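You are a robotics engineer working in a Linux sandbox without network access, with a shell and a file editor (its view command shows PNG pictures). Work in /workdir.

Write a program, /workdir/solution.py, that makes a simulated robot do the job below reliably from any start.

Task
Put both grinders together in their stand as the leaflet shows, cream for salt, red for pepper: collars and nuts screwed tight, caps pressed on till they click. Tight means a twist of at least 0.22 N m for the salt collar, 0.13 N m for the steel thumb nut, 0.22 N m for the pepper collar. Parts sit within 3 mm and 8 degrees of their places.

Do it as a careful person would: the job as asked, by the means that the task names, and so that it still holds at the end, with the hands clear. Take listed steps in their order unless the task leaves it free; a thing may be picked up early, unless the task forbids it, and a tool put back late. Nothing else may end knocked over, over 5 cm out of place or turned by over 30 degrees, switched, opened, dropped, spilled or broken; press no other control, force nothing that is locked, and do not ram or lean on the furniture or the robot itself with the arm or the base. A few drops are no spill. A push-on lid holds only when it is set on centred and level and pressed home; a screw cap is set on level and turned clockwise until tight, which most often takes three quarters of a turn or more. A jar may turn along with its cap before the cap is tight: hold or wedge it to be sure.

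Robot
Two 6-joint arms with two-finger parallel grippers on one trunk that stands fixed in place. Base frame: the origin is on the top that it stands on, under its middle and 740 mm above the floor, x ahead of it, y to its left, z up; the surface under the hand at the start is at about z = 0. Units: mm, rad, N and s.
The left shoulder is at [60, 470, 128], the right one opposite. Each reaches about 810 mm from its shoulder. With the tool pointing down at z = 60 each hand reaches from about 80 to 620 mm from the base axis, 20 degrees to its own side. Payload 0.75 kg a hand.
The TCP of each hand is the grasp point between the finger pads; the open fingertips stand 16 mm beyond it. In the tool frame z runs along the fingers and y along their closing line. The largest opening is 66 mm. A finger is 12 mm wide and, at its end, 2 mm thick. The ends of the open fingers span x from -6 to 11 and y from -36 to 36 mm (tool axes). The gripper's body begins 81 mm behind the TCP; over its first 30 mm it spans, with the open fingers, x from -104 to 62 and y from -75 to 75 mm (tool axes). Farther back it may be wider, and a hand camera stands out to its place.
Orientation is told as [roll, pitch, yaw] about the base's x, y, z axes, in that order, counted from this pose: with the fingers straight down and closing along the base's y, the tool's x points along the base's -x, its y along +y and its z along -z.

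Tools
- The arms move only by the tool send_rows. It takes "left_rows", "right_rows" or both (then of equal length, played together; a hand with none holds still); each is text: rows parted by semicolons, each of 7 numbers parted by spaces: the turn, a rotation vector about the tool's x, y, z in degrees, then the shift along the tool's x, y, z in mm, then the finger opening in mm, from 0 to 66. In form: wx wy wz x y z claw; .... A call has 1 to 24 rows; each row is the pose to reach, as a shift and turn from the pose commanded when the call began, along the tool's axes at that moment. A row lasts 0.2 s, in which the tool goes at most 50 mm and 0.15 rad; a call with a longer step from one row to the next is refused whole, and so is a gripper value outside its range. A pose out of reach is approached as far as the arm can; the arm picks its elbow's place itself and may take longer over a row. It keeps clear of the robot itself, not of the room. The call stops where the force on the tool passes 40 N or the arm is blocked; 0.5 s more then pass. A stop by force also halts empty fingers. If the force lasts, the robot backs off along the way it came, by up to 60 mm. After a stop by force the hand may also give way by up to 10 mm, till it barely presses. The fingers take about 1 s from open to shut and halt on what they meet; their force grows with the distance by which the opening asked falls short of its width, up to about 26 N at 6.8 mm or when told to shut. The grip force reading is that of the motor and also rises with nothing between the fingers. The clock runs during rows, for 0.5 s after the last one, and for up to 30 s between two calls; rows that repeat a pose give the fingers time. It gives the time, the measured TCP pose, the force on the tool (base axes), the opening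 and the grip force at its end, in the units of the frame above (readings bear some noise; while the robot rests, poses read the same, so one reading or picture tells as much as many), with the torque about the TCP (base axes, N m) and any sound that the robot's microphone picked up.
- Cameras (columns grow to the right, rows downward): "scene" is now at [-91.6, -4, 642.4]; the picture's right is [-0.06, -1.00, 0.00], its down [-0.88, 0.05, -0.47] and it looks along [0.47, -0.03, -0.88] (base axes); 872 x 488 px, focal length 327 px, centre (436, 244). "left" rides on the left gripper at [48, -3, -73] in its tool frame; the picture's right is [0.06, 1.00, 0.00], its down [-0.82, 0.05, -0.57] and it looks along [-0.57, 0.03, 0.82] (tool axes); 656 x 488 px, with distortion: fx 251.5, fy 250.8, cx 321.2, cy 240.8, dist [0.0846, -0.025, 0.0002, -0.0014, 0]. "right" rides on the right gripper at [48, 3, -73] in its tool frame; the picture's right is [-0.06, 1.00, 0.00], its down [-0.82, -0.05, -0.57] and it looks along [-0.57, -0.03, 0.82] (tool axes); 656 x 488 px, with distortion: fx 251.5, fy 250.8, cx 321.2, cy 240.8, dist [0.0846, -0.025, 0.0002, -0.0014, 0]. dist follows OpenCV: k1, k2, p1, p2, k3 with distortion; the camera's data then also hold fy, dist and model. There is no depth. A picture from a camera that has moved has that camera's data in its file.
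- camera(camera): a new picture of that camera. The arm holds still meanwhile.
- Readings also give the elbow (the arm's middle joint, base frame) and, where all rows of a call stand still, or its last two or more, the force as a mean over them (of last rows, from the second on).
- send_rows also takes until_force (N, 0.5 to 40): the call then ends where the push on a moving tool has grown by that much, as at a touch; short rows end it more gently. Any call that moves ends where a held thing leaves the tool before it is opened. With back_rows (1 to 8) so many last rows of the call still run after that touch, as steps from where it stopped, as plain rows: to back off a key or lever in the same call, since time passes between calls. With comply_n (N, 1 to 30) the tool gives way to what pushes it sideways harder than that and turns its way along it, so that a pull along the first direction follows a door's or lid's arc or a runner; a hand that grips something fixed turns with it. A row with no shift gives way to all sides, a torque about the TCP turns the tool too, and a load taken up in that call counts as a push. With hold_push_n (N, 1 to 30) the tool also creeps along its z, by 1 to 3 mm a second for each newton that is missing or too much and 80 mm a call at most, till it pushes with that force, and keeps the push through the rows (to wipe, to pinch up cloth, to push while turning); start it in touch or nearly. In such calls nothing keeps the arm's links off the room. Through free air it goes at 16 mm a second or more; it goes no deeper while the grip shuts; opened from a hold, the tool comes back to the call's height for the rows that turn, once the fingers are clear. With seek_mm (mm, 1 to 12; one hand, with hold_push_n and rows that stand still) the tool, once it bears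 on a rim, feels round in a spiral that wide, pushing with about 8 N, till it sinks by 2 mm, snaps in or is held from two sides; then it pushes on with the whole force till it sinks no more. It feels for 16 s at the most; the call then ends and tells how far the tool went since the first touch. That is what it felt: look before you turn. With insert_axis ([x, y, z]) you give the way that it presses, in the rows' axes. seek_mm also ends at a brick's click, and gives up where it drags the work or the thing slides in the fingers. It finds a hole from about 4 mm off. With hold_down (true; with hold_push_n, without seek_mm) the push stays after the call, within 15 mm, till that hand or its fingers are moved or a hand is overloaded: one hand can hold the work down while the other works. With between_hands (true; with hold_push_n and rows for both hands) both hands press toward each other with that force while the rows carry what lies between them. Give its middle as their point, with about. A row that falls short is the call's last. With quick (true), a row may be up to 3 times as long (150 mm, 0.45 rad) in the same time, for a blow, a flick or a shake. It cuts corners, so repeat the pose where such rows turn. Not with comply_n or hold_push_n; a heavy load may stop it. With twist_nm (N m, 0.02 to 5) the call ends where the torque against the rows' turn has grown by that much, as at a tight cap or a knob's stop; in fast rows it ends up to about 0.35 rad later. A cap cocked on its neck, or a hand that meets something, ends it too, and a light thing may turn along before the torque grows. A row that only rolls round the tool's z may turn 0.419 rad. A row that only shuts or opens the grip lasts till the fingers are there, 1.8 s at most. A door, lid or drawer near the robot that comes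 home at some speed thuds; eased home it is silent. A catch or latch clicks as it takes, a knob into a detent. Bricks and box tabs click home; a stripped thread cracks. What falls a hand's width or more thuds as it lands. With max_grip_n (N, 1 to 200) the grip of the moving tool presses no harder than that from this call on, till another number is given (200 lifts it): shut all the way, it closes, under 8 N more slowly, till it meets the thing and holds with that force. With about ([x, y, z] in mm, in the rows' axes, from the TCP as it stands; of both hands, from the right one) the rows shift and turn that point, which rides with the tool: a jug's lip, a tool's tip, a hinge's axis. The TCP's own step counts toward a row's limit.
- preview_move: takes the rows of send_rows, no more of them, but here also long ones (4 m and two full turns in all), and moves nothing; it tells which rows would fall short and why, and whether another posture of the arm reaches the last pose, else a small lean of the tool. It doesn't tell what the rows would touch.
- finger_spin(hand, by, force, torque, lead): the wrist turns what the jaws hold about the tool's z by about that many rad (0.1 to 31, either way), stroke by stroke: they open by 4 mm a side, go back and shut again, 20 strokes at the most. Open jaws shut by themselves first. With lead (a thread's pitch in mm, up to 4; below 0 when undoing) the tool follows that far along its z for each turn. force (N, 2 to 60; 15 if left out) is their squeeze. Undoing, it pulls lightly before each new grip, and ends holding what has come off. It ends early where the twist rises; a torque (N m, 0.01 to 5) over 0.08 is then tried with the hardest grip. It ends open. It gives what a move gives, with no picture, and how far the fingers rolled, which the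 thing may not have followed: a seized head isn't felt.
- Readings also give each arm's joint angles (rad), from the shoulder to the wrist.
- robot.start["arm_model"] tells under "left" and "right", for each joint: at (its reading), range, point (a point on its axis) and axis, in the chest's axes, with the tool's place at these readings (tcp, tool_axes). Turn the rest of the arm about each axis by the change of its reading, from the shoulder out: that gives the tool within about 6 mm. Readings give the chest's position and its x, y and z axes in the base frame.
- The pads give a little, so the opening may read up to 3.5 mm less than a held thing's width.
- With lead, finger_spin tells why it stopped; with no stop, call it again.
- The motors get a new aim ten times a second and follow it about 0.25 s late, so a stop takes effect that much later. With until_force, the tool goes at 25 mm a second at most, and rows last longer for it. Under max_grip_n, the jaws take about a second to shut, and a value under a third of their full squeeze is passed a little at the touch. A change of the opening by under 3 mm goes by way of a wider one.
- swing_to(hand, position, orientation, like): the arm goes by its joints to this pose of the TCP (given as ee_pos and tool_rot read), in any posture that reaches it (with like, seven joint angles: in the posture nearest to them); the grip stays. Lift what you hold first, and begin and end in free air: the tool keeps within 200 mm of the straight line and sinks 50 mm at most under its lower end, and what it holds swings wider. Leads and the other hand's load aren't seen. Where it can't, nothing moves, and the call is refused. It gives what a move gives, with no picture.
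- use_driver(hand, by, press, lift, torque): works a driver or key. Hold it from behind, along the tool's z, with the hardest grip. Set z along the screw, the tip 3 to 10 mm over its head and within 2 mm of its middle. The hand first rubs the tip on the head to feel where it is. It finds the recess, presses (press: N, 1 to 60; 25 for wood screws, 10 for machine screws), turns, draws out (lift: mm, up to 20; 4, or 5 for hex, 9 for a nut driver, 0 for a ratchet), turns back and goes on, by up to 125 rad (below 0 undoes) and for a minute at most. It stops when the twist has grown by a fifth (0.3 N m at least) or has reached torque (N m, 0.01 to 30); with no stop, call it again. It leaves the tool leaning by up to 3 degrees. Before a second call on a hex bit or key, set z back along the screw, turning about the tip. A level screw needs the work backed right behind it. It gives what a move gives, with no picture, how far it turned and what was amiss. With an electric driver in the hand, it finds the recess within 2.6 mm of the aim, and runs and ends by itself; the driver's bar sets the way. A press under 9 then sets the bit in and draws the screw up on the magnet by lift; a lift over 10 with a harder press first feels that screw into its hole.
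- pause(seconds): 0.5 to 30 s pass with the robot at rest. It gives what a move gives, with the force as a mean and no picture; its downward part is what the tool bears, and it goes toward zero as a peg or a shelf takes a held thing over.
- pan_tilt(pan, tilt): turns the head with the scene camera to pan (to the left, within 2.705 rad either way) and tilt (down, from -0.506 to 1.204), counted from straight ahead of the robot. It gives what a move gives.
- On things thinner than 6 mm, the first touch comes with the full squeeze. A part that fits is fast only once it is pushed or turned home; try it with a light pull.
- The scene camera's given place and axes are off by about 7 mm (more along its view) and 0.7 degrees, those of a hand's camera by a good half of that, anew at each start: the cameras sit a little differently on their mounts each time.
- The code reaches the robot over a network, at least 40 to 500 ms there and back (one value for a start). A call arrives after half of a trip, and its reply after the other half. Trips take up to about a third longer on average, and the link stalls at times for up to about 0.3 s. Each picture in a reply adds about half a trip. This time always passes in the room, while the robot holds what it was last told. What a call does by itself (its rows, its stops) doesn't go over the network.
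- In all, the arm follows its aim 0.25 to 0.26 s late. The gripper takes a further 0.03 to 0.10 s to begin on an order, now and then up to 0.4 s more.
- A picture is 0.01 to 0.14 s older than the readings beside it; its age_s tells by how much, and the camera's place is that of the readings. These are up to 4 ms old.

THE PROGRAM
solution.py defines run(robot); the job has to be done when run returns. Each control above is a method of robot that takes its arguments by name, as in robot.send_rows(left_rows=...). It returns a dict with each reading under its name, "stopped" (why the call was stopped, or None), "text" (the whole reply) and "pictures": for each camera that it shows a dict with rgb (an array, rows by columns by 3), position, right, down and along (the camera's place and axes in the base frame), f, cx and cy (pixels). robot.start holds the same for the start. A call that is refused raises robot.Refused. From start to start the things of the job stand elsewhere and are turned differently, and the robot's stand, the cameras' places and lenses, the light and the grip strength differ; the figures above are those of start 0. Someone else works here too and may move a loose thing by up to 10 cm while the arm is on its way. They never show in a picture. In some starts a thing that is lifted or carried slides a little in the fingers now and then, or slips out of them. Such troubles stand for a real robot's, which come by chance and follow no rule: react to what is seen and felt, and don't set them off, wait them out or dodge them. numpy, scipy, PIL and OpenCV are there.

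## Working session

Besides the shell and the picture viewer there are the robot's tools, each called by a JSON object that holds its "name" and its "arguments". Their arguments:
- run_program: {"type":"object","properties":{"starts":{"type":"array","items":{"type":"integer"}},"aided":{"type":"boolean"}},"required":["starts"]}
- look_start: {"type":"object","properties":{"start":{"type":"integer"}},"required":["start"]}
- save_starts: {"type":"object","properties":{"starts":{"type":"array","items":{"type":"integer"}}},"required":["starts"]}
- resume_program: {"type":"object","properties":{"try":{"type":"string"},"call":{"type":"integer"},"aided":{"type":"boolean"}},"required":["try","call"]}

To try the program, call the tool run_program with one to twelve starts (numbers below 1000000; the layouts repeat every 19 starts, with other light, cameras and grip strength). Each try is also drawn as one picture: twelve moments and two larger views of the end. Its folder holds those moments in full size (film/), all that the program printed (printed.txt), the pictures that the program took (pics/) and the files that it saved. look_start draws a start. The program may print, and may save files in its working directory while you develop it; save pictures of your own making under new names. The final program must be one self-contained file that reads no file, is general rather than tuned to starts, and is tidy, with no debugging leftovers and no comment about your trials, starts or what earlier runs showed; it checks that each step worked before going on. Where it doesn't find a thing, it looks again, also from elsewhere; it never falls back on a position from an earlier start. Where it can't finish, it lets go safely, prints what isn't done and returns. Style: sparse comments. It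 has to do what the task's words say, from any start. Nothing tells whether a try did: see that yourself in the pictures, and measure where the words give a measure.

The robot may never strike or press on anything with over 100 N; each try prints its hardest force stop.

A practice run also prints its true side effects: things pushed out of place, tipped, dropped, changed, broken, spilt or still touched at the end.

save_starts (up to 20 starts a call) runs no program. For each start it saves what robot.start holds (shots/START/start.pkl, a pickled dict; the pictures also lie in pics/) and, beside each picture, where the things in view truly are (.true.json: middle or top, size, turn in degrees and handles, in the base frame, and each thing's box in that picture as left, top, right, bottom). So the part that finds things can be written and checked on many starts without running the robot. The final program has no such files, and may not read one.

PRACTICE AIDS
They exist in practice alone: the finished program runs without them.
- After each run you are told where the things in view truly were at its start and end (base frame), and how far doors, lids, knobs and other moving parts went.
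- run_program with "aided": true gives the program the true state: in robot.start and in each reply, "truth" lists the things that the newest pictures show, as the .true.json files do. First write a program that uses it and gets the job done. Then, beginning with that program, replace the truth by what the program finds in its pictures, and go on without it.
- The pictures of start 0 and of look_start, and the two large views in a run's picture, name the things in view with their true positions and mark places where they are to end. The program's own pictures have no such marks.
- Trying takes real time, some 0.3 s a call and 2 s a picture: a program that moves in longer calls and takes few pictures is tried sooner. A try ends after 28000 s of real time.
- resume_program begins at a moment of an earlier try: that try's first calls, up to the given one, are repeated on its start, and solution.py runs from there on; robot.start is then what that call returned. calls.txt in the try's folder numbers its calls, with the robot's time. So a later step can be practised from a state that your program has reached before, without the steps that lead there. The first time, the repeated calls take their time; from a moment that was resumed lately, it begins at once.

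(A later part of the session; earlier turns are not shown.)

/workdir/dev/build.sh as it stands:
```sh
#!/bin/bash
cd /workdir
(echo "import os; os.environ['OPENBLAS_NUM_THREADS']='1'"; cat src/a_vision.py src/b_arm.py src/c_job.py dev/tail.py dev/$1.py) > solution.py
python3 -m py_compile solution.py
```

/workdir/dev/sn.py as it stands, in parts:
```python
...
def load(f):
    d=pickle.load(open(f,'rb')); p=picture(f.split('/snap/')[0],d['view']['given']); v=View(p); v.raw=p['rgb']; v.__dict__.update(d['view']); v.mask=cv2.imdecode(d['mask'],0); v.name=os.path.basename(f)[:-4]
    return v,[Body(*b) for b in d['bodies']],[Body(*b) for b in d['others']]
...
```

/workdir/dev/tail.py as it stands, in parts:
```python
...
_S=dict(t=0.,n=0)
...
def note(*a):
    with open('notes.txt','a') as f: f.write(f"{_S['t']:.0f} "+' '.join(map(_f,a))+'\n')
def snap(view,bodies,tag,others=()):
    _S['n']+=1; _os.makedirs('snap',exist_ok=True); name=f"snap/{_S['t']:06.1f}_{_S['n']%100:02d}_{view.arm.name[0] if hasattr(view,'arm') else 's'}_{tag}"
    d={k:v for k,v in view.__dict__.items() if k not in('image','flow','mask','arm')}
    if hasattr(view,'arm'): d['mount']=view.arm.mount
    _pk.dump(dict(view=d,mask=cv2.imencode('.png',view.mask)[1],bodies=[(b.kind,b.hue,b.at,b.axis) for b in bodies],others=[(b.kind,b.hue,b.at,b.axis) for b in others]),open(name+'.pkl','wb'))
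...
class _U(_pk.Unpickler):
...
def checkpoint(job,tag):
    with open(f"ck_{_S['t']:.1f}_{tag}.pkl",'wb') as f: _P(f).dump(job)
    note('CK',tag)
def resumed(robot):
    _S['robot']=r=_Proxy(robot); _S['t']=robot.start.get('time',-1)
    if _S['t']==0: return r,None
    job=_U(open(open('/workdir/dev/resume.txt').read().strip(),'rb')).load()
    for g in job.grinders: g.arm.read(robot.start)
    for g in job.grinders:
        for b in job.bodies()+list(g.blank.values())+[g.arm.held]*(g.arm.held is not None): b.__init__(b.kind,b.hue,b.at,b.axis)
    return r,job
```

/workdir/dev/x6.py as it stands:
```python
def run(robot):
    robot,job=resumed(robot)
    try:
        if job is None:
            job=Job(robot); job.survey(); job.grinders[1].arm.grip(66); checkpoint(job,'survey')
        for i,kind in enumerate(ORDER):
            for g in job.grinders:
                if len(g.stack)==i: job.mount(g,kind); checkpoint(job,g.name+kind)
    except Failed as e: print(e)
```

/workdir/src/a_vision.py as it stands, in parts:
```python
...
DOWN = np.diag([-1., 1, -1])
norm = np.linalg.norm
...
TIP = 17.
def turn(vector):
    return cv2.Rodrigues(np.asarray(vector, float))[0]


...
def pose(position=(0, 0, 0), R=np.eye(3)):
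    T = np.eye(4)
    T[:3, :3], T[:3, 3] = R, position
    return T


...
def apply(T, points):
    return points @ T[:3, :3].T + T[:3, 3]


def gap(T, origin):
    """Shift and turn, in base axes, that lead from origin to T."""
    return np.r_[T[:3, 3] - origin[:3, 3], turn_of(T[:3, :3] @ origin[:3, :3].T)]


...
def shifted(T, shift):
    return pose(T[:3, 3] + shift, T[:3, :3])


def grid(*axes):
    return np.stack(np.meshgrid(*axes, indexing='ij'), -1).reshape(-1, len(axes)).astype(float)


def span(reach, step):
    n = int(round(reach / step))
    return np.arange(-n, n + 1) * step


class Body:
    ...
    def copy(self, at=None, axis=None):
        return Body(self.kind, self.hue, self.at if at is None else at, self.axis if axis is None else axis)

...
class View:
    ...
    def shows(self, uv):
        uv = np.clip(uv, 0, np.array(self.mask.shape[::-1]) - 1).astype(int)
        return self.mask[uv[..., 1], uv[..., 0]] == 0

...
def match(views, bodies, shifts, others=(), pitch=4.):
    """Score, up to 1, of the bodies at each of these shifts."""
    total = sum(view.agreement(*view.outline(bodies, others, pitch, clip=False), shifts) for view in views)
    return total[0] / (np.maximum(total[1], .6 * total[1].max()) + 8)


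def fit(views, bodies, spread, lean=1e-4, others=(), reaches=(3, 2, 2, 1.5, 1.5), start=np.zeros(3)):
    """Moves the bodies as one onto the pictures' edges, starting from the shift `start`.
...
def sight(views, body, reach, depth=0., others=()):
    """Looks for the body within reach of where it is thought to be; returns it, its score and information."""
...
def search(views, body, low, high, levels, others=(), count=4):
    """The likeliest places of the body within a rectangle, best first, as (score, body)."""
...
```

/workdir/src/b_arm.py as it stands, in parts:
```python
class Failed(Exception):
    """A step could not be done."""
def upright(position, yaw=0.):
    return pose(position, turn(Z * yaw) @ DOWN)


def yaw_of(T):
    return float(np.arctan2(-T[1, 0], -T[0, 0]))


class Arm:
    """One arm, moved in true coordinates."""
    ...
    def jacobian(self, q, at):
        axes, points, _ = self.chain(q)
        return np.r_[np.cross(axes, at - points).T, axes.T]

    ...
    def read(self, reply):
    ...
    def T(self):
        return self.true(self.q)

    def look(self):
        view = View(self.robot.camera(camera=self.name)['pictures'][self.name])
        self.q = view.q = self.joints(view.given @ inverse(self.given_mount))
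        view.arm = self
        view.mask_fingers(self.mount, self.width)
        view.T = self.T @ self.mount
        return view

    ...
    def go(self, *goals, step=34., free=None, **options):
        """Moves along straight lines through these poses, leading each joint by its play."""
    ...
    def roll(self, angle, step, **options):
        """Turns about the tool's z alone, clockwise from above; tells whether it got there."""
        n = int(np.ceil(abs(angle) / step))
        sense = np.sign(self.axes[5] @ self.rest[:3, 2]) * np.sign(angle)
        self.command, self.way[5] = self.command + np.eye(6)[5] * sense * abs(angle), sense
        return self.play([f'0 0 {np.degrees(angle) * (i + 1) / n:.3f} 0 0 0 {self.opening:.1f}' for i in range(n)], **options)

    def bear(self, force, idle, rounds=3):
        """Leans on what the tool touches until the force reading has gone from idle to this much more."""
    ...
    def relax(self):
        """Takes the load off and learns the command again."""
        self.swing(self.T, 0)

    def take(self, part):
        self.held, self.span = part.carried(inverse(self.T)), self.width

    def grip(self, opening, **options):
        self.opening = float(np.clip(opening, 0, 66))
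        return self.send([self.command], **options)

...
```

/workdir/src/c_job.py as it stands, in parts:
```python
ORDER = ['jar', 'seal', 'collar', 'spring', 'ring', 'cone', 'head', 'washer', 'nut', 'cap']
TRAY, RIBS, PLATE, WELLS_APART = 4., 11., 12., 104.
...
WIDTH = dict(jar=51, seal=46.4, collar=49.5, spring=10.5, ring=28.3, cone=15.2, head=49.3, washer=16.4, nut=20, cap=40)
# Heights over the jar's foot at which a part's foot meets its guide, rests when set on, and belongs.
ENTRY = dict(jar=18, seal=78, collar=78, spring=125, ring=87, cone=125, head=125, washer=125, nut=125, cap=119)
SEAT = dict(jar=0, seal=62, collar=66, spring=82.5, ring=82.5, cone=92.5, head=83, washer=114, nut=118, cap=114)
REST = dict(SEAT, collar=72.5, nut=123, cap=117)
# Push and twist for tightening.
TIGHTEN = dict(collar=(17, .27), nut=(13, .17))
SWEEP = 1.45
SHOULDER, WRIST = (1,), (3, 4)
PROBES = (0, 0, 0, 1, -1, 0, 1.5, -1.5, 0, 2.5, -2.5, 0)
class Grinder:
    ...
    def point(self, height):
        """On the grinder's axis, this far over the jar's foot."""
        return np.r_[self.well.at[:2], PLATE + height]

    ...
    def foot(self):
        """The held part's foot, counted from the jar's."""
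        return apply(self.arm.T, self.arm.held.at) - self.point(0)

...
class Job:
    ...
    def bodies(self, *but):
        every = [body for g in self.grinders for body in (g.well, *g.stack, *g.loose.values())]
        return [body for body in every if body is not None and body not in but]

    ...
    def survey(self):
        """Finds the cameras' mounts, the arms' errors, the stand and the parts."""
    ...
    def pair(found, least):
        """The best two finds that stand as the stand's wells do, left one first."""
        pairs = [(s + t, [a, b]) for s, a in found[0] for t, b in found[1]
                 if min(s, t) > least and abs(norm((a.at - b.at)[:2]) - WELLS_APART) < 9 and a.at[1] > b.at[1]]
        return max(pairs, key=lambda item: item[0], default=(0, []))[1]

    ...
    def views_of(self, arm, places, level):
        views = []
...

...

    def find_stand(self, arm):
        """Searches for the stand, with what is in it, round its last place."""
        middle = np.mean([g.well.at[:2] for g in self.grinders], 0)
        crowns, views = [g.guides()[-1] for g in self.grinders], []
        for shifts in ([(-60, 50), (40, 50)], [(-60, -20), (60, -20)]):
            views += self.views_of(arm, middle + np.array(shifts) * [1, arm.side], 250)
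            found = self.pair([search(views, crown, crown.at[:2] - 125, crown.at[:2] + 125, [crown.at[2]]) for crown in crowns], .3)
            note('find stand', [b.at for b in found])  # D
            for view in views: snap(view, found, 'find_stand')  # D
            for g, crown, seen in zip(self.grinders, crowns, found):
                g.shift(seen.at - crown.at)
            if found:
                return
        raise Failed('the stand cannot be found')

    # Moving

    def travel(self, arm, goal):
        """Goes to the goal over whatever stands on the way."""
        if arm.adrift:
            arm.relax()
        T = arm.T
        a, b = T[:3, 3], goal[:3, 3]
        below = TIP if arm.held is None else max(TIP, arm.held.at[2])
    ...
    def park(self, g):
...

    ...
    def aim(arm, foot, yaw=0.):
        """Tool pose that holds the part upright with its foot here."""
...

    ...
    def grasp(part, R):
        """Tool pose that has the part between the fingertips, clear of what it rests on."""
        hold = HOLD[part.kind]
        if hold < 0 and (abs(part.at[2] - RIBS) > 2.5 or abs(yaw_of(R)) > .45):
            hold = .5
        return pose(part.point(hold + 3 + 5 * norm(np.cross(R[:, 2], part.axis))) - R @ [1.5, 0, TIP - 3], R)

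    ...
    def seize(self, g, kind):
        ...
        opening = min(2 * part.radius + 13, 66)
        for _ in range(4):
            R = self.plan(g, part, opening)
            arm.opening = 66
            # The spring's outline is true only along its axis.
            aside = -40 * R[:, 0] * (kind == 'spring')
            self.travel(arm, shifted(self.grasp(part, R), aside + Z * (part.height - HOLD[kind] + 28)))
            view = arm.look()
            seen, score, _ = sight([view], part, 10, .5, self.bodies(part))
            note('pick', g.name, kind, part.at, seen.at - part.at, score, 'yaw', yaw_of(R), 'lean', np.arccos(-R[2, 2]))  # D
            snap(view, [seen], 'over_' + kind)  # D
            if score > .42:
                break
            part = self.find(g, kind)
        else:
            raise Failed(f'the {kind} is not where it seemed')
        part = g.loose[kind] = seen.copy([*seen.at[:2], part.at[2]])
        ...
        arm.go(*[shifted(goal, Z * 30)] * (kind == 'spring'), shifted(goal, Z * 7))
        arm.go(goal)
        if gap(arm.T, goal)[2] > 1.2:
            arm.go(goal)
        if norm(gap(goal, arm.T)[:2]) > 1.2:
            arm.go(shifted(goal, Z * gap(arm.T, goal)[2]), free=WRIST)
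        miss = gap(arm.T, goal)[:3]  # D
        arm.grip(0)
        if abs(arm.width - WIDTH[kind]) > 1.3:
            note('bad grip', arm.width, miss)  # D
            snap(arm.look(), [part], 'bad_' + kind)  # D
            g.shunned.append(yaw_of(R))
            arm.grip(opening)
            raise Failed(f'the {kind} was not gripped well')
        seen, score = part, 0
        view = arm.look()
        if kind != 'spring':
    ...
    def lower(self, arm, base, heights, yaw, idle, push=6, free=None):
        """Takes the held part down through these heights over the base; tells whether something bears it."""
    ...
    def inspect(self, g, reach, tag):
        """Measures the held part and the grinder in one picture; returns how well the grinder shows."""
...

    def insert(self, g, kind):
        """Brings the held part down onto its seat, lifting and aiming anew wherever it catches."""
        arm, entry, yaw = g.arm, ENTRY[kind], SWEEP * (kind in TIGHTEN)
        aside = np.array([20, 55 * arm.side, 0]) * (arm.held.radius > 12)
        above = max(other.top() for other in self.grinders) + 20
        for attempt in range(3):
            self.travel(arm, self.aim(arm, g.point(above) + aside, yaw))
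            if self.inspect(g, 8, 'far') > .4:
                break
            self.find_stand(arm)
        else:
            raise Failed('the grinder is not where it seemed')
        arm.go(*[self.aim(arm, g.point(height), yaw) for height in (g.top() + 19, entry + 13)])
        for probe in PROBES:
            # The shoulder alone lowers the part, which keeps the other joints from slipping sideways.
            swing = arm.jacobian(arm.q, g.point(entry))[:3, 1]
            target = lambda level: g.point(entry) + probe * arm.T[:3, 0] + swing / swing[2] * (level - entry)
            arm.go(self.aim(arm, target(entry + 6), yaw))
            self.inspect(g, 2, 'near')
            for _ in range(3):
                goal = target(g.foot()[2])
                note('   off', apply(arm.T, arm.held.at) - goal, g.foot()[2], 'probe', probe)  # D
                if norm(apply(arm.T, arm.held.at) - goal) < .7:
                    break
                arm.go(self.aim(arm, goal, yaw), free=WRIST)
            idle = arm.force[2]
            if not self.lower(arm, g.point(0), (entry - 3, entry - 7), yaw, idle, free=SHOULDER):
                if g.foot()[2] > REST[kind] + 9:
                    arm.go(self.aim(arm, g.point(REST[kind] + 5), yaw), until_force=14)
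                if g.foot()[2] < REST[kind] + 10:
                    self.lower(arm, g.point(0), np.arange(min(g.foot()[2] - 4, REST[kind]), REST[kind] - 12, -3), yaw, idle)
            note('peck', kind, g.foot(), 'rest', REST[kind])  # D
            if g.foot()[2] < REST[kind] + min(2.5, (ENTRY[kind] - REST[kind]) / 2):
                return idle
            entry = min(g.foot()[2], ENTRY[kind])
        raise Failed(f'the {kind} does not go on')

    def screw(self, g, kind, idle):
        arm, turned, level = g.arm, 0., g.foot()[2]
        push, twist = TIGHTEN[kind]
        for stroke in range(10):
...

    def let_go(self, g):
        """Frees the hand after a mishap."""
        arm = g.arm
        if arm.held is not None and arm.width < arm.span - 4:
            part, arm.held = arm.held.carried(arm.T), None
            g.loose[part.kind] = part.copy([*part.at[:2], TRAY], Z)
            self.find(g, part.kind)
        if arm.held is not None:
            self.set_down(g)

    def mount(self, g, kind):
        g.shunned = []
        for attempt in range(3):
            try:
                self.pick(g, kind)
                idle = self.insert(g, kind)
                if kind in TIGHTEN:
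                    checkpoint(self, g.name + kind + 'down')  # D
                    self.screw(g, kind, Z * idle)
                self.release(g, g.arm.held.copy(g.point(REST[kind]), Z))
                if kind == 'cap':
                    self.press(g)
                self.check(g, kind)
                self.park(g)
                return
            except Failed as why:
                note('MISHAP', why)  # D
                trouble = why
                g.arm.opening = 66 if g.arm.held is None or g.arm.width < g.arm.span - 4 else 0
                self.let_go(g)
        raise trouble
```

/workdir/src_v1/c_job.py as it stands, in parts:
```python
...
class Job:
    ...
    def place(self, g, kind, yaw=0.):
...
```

```bash
cd /workdir && grep -v "  go" runs/014_start5/notes.txt | cut -c1-200 | awk '$1>285' | head -120; cat runs/014_start5/printed.txt | tail -5
```

```text
287 CK collar
290 pick salt spring [ 48.3 159.9   4.0] [-1.9  0.4 -0.0] 0.48
295 gripped 10.50 [ 4.0  2.8 -0.0] in hand [-0.5  0.3 19.1] 0.47
299 inspect far 10.50 in hand [-0.9  0.3 19.0] ax[-0.1  0.5] 0.31 target [0.2 0.2 0.0] 0.68
302 inspect near 10.50 in hand [-1.1  0.2 19.1] ax[0.2 0.4] 0.34 target [-0.0  0.0 -0.1] 0.70
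302 off [ 1.5 -0.7] 132.49
303 off [-1.2  0.9] 129.86
304 off [0.0 0.3] 129.51
305 entry 126.41 for 123.50 off [ 1.2 -1.1]
306 entry 124.73 for 120.50 off [ 1.2 -1.6]
307 entry 124.37 for 118.50 off [ 1.3 -1.0]
307 inspect blocked 10.50 in hand [-1.2  0.3 19.1] ax[0.5 0.5] 0.41 target [-0.1  0.2 -0.1] 0.72
310 inspect near 10.50 in hand [-1.2  0.4 19.1] ax[0.9 0.5] 0.39 target [ 0.1 -0.2  0.0] 0.71
310 off [ 1.3 -3.2] 132.36
312 off [0.2 0.3] 132.08
313 entry 125.18 for 123.50 off [ 0.2 -0.9]
314 entry 124.73 for 120.50 off [ 0.2 -1.5]
315 entry 124.60 for 118.50 off [ 0.2 -1.5]
315 inspect blocked 10.50 in hand [-1.3  0.3 19.2] ax[1.4 0.4] 0.43 target [-0.2 -0.7 -0.1] 0.71
318 inspect near 10.50 in hand [-1.4  0.3 19.2] ax[1.7 0.2] 0.41 target [ 0.1  0.3 -0.0] 0.71
318 off [ 2.0 -1.9] 130.58
319 off [-0.7  2.0] 130.55
320 off [-1.5  1.0] 130.71
321 off [ 0.3 -0.6] 130.34
323 entry 125.43 for 123.50 off [0.1 0.5]
324 entry 124.54 for 120.50 off [ 0.4 -1.0]
325 entry 124.55 for 118.50 off [ 0.8 -2.1]
325 inspect blocked 10.50 in hand [-1.4  0.4 19.2] ax[1.9 0.2] 0.41 target [ 0.2 -1.2  0.1] 0.69
328 inspect near 10.50 in hand [-1.4  0.5 19.3] ax[2.3 0.3] 0.43 target [-0.2  1.2 -0.0] 0.68
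328 off [ 1.2 -2.5] 132.21
330 off [-1.1  2.5] 129.68
330 off [ 0.4 -0.6] 128.86
331 off [-0.4  0.4] 128.66
332 entry 124.37 for 123.50 off [-0.3 -0.9]
333 entry 124.38 for 120.50 off [-0.0 -1.4]
334 entry 124.28 for 118.50 off [-0.5 -1.2]
334 inspect blocked 10.50 in hand [-1.5  0.5 19.4] ax[2.6 0.2] 0.48 target [ 0.1 -0.1 -0.0] 0.72
337 inspect near 10.50 in hand [-1.4  0.7 19.5] ax[3.0 0.2] 0.47 target [-0.0  0.0 -0.0] 0.72
337 off [1.1 0.2] 128.87
339 off [-0.9  0.3] 128.04
340 off [-0.3  0.2] 126.81
341 entry 126.10 for 123.50 off [ 0.2 -0.8]
342 entry 124.20 for 120.50 off [ 0.3 -1.7]
343 entry 124.21 for 118.50 off [ 0.2 -1.7]
343 inspect blocked 10.50 in hand [-1.5  0.8 19.5] ax[3.2 0.4] 0.47 target [-0.2 -0.4  0.0] 0.71
346 inspect near 10.50 in hand [-1.4  0.9 19.6] ax[3.5 0.4] 0.44 target [ 0.0  0.2 -0.0] 0.70
346 off [ 0.2 -0.7] 130.64
347 off [-0.9  2.2] 128.92
348 off [-0.2  0.0] 128.83
349 entry 126.37 for 123.50 off [ 0.7 -1.8]
350 entry 123.68 for 120.50 off [ 0.5 -2.2]
351 foot at 123.66 for 116.00 off [ 0.6 -2.5]
351 inspect down 10.50 in hand [-1.7  0.8 19.6] ax[3.5 0.4] 0.47 target [ 0.0 -0.2 -0.0] 0.69
356 check spring [ -1.0  -2.6 120.6] ax[-0.3 -0.0] 0.33
359 CK spring
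362 pick salt ring [123.0 156.0   4.0] [0.2 0.6 0.4] 0.84
366 gripped 28.30 [-0.1 -0.1  0.7] in hand [ 0.8  0.0 22.0] 0.81
370 inspect far 28.30 in hand [ 0.9  0.0 21.8] ax[ 0.3 -0.0] 0.74 target [0.3 0.7 0.1] 0.69
373 inspect near 28.30 in hand [ 0.9  0.0 21.6] ax[ 0.8 -0.1] 0.73 target [-0.2 -0.1 -0.0] 0.69
373 off [ 1.2 -1.6] 132.85
375 off [-0.2  1.2] 130.97
376 off [0.3 0.3] 130.68
377 entry 125.98 for 123.50 off [-0.3 -0.4]
378 entry 121.58 for 120.50 off [-0.5 -0.6]
379 foot at 114.65 for 116.00 off [-0.0  0.1]
380 foot at 102.96 for 102.00 off [0.2 0.2]
381 foot at 88.66 for 88.00 off [0.3 0.4]
382 foot at 82.96 for 84.00 off [0.4 0.2]
384 foot at 82.99 for 81.00 off [0.3 0.2]
384 foot at 82.66 for 78.00 off [ 0.2 -0.6]
384 inspect down 28.30 in hand [ 1.2  0.0 21.6] ax[ 0.3 -0.7] 0.53 target [-0.5 -0.7 -0.0] 0.62
389 check ring [ 1.1  0.0 82.8] ax[ 0.0 -0.2] 0.72
392 CK ring
395 pick salt cone [ 87.0 197.7   4.0] [0.4 0.7 0.2] 0.76
400 gripped 15.00 [0.2 0.4 0.1] in hand [ 3.1 -0.2 22.7] 0.62
404 inspect far 15.00 in hand [ 3.1 -0.3 22.7] ax[-0.2 -0.1] 0.55 target [0.4 0.1 0.1] 0.62
407 inspect near 15.00 in hand [ 3.1 -0.3 22.6] ax[-0.1 -0.1] 0.57 target [0.2 0.3 0.1] 0.61
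407 off [ 1.2 -0.8] 130.60
408 off [-0.9  3.1] 127.13
409 off [-0.6  1.4] 127.22
410 off [-0.6  1.2] 127.43
412 entry 123.48 for 123.50 off [ 1.4 -0.7]
414 foot at 113.75 for 111.00 off [-0.2 -0.3]
415 foot at 97.13 for 97.00 off [0.1 0.3]
416 foot at 92.33 for 93.00 off [ 0.1 -0.1]
417 foot at 91.44 for 90.00 off [-0.2  0.1]
418 foot at 89.67 for 87.00 off [0.0 0.0]
419 foot at 89.67 for 84.00 off [ 0.0 -0.1]
419 inspect down 15.00 in hand [ 3.2 -0.3 22.6] ax[-0.1 -0.1] 0.37 target [-0.6 -0.4 -0.0] 0.65
424 check cone [-3.5 -0.2 95.8] ax[-0.6  0.0] 0.72
427 CK cone
429 pick salt head [232.9 152.9   4.0] [-0.3  0.3  0.1] 0.80
436 gripped 49.30 [0.1 0.4 0.1] in hand [ 2.4  0.0 30.3] 0.74
439 inspect far 49.30 in hand [ 2.5 -0.0 30.4] ax[-0.4  0.0] 0.65 target [0.3 0.4 0.1] 0.66
442 inspect near 49.30 in hand [ 2.4 -0.1 30.5] ax[-0.4  0.1] 0.66 target [-0.3 -0.4  0.0] 0.59
442 off [ 1.3 -1.8] 130.37
443 off [-0.5  2.9] 126.90
444 off [-1.3  1.0] 126.85
445 off [-0.0  1.0] 126.87
447 entry 122.00 for 123.50 off [ 0.7 -1.7]
449 foot at 104.60 for 104.00 off [-0.2 -1.0]
450 foot at 90.31 for 90.00 off [0.9 0.0]
451 foot at 86.61 for 86.00 off [ 0.8 -0.5]
452 foot at 83.29 for 83.00 off [-0.0 -0.5]
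453 foot at 83.04 for 80.00 off [ 0.4 -0.2]
454 foot at 83.04 for 77.00 off [ 0.5 -0.5]
454 inspect down 49.30 in hand [ 2.4 -0.1 30.4] ax[-0.8  0.2] 0.62 target [-1.0 -0.3 -0.1] 0.41
459 check head [ 1.0 -0.3 84.1] ax[ 1.7 -0.5] 0.70
463 CK head
465 pick salt washer [ 51.9 239.1  11.0] [ 1.0  1.2 -0.0] 0.65
470 gripped 16.40 [-0.1  1.9  0.2] in hand [ 1.9  0.1 15.3] 0.61
474 inspect far 16.40 in hand [ 1.9  0.0 15.3] ax[0.7 0.7] 0.50 target [ 0.8 -0.0  0.1] 0.61
477 inspect near 16.40 in hand [ 2.0  0.0 15.3] ax[0.7 0.5] 0.50 target [-0.2  0.0  0.0] 0.55
477 off [ 1.2 -0.5] 131.26
478 off [-0.9  1.5] 129.27
479 off [0.2 0.7] 128.09
480 off [0.3 0.8] 127.89
482 entry 125.04 for 123.50 off [ 0.7 -1.2]
483 entry 124.06 for 120.50 off [ 1.3 -1.4]
484 entry 123.89 for 118.50 off [ 1.0 -1.2]
```

```bash
cd /workdir && python3 - <<'E'
import re
p='src/c_job.py'; s=open(p).read()
def rep(a,b,n=1):
    global s
    assert s.count(a)>=1,(a,s.count(a))
    s=s.replace(a,b) if n==0 else s.replace(a,b,n)
rep("ENTRY = dict(jar=18, seal=78, collar=78, spring=125, ring=87, cone=125, head=125, washer=125, nut=125, cap=119)",
    "ENTRY = dict(jar=16, seal=77, collar=78, spring=125, ring=87, cone=125, head=125, washer=125, nut=126, cap=123)")
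rep("REST = dict(SEAT, collar=72.5, nut=123, cap=117)","REST = dict(SEAT, collar=72.5, nut=122.5, cap=118)")
rep("TIGHTEN = dict(collar=(17, .27), nut=(13, .17))","TIGHTEN = dict(collar=(17, .27), nut=(11, .17))")
# stand search with the idle arm
a=s.index("    def find_stand"); b=s.index("    # Moving")
s=s[:a]+'''    def find_stand(self, g):
        """Searches for the stand, with what is in it, round its last place; the idle hand looks."""
        idle = next(other for other in self.grinders if other is not g)
        middle = np.mean([each.well.at[:2] for each in self.grinders], 0)
        crowns, views, found = [each.guides()[-1] for each in self.grinders], [], []
        self.park(g)
        for shifts in ([(-30, 60), (50, 30)], [(-60, -20), (60, -20)]):
            if not found:
                views += self.views_of(idle.arm, middle + np.array(shifts) * [1, idle.arm.side], 250)
                found = self.pair([search(views, crown, crown.at[:2] - 125, crown.at[:2] + 125, [crown.at[2]]) for crown in crowns], .3)
                note('find stand', [b.at for b in found])  # D
                for view in views: snap(view, found, 'find_stand')  # D
        for each, shift in [(each, seen.at - crown.at) for each, crown, seen in zip(self.grinders, crowns, found)]:
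            each.shift(shift)
        self.park(idle)
        if not found:
            raise Failed('the stand cannot be found')

'''+s[b:]
rep('''            hold = .5
        return pose(part.point(hold + 3 + 5 * norm(np.cross(R[:, 2], part.axis))) - R @ [1.5, 0, TIP - 3], R)''',
'''            hold = .8
        pad = [.5 if part.kind in TIGHTEN else 1.5, 0, TIP - 3]
        return pose(part.point(hold + 3 + 5 * norm(np.cross(R[:, 2], part.axis))) - R @ pad, R)''')
rep("sight([view], part, 10, .5, self.bodies(part))","sight([view], part, 14, .5, self.bodies(part))")
rep("if abs(arm.width - WIDTH[kind]) > 1.3:","if not WIDTH[kind] - 1.5 < arm.width < 1.045 * WIDTH[kind] + 1:")
a=s.index("    def insert"); b=s.index("    def let_go")
s=s[:a]+'''    def insert(self, g, kind):
        """Brings the held part down onto its seat, lifting and aiming anew wherever it catches."""
        arm, entry = g.arm, ENTRY[kind]
        aside = np.array([20, 55 * arm.side, 0]) * (arm.held.radius > 12)
        above = max(other.top() for other in self.grinders) + 20
        for attempt in range(3):
            self.travel(arm, self.aim(arm, g.point(above) + aside))
            if self.inspect(g, 8, 'far') > .35:
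                break
            self.find_stand(g)
        else:
            raise Failed('the grinder is not where it seemed')
        arm.go(*[self.aim(arm, g.point(height)) for height in (g.top() + 19, entry + 13)])
        for probe in PROBES:
            # The shoulder alone lowers the part, which keeps the other joints from slipping sideways.
            swing = arm.jacobian(arm.q, g.point(entry))[:3, 1]
            target = lambda level: g.point(entry) + probe * arm.T[:3, 0] + swing / swing[2] * (level - entry)
            arm.go(self.aim(arm, target(entry + 6)))
            self.inspect(g, 2, 'near')
            for _ in range(3):
                goal = target(g.foot()[2])
                note('   off', apply(arm.T, arm.held.at) - goal, g.foot()[2], 'probe', probe)  # D
                if norm(apply(arm.T, arm.held.at) - goal) < .7:
                    break
                arm.go(self.aim(arm, goal), free=WRIST)
            idle = arm.force
            if not self.lower(arm, g.point(0), (entry - 3, entry - 7), 0, idle[2], free=SHOULDER):
                if g.foot()[2] > REST[kind] + 9:
                    arm.go(self.aim(arm, g.point(REST[kind] + 5)), until_force=14)
                if g.foot()[2] < REST[kind] + 10:
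                    self.lower(arm, g.point(0), np.arange(min(g.foot()[2] - 4, REST[kind]), REST[kind] - 12, -3), 0, idle[2])
            note('peck', kind, g.foot(), 'rest', REST[kind])  # D
            if g.foot()[2] < REST[kind] + min(2.5, (ENTRY[kind] - REST[kind]) / 2):
                return idle
            entry = min(g.foot()[2], ENTRY[kind])
        raise Failed(f'the {kind} does not go on')

    def measure(self, g, kind, level, depth):
        """Looks for the part on the grinder near this level; returns its level and how well it shows."""
        view, part, guides = g.arm.look(), g.blank[kind].copy(g.point(level)), g.guides()
        others = self.bodies(*guides, g.loose.get(kind))
        shifts = grid(span(4, .8), span(4, .8), span(depth, .8))
        scores = match([view], [part], shifts, others + guides) + match([view], guides, shifts * [1, 1, 0], others + [part])
        best = shifts[np.argmax(scores - .002 * norm(shifts, axis=1))]
        part.at[2] += best[2]
        seen, found, _ = fit([view], [part, *guides], (3, 3, .3), others=others, start=best * [1, 1, 0])
        if found > .35:
            g.shift(seen[0].at - part.at)
        (seen,), score, _ = fit([view], seen[:1], (.4, .4, 3), .04, others=others + guides)
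        note('measure', g.name, kind, seen.at - g.point(0), seen.axis, score, 'group', found, best, 'seat', SEAT[kind])  # D
        snap(view, [seen], 'measure_' + kind, g.stack)  # D
        return seen.at[2] - PLATE, score

    def screw(self, g, kind, idle):
        """Turns the part down its thread stroke by stroke, then tightens it; the push keeps the jar from turning."""
        arm, turned, level = g.arm, 0., g.foot()[2]
        push, twist = TIGHTEN[kind]
        for stroke in range(12):
            arm.bear(Z * .6 * push, idle, 2)
            start = yaw_of(arm.T)
            free = arm.roll(start + SWEEP, .13, twist_nm=.08)
            turned += start - yaw_of(arm.T)
            note('turn', turned, g.foot(), 'F', arm.force - idle, 'T', arm.torque * 100, arm.width, free)  # D
            level = self.regrip(g, kind, level)
            if not free and level < SEAT[kind] + 2.5:
                break
        else:
            raise Failed(f'the {kind} does not screw down')
        for more in (0, 3, 3, 6):
            idle = arm.force
            arm.bear(Z * (push + more), idle, 4)
            start = yaw_of(arm.T)
            free = arm.roll(.6, .025, twist_nm=twist)
            note('tighten', start - yaw_of(arm.T), g.foot(), 'F', arm.force - idle, 'T', arm.torque * 100, arm.width, free)  # D
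            if not free:
                return
            self.regrip(g, kind, level)
        raise Failed(f'the {kind} does not get tight')

    def regrip(self, g, kind, level):
        """Lets go, turns back and grips the part again where it is seen; returns its level."""
        arm = g.arm
        arm.relax()
        arm.held = None
        arm.grip(arm.width + (7 if kind == 'nut' else 11))
        arm.roll(yaw_of(arm.T) - SWEEP, .41)
        seen, score = self.measure(g, kind, level, 4)
        level = max(seen, SEAT[kind]) if score > .35 else level
        part = g.blank[kind].copy(g.point(level))
        goal = shifted(self.grasp(part, turn(Z * SWEEP) @ DOWN), Z * (1 if kind == 'nut' else 3))
        for _ in range(2):
            if norm(gap(goal, arm.T)[:3]) > 1:
                arm.go(goal)
        arm.grip(0)
        arm.take(part)
        note('regrip', arm.width, arm.held.at)  # D
        return level

    def press(self, g):
        """Presses the cap home with the closed fingertips."""
        arm, top = g.arm, REST['cap'] + g.blank['cap'].height
        above = lambda height: upright(g.point(height + TIP) + X * 3)
        arm.go(shifted(arm.T, Z * 12), above(top + 14))
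        self.measure(g, 'cap', REST['cap'], 6)  # D
        arm.grip(0)
        arm.go(above(top + 4))
        idle = arm.force
        arm.go(above(top - 3))
        for push in (10, 15, 20, 25, 30):
            arm.bear(Z * push, idle, 2)
            note('press', push, apply(arm.T, Z * TIP) - g.point(0), arm.force - idle, _S['last'].keys() if push == 10 else '')  # D
        arm.relax()
        arm.go(above(top + 14))

    def check(self, g, kind):
        """Looks whether the part sits in its place."""
        arm = g.arm
        height = max(g.top(), SEAT[kind] + g.blank[kind].height) + 30
        lift = shifted(arm.T, Z * max(PLATE + height - arm.T[2, 3], 0))
        arm.opening = 66
        arm.go(lift, upright(g.point(height), np.clip(yaw_of(lift), -1, 1)))
        level, score = self.measure(g, kind, SEAT[kind], 10)
        del g.loose[kind]
        g.stack.append(g.blank[kind].copy(g.point(SEAT[kind])))

'''+s[b:]
rep("self.screw(g, kind, Z * idle)","self.screw(g, kind, idle)")
open(p,'w').write(s)

p='dev/tail.py'; s=open(p).read()
rep('''    job=_U(open(open('/workdir/dev/resume.txt').read().strip(),'rb')).load()
''','''    C=[_U(open(f,'rb')).load() for f in _gl.glob('/workdir/runs/0*/ck_*.pkl') if abs(float(f.split('/ck_')[1].split('_')[0])-_S['t'])<.11]
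    job=min(C,key=lambda j:sum(norm(g.arm.angles-np.array(robot.start[g.arm.name+'_joint angles'])[Arm.JOINTS]) for g in j.grinders))
''')
open(p,'w').write(s)
open('dev/x7.py','w').write('''def run(robot):
    robot,job=resumed(robot)
    try:
        if job is None:
            job=Job(robot); job.survey(); job.grinders[1].arm.grip(66); job.only=int(abs(robot.start['left_ee_pos'][0])*10)%2; checkpoint(job,'survey')
        for i,kind in enumerate(ORDER):
            for g in [job.grinders[job.only]]:
                if len(g.stack)==i: job.mount(g,kind); checkpoint(job,g.name+kind)
    except Failed as e: print(e)
''')
E
dev/build.sh x7; python3 - <<'E'
import pickle,glob
for f in sorted(glob.glob('/workdir/shots/*/start.pkl'),key=lambda f:int(f.split('/')[-2])):
    d=pickle.load(open(f,'rb')); print(f.split('/')[-2],int(abs(d['left_ee_pos'][0])*10)%2,end='; ')
E
```

```text
0 0; 1 0; 2 1; 3 0; 4 1; 5 1; 6 0; 7 1; 8 1; 9 1; 10 1; 11 1; 12 0; 13 1; 14 1; 15 1; 16 1; 17 0; 18 0; 
```

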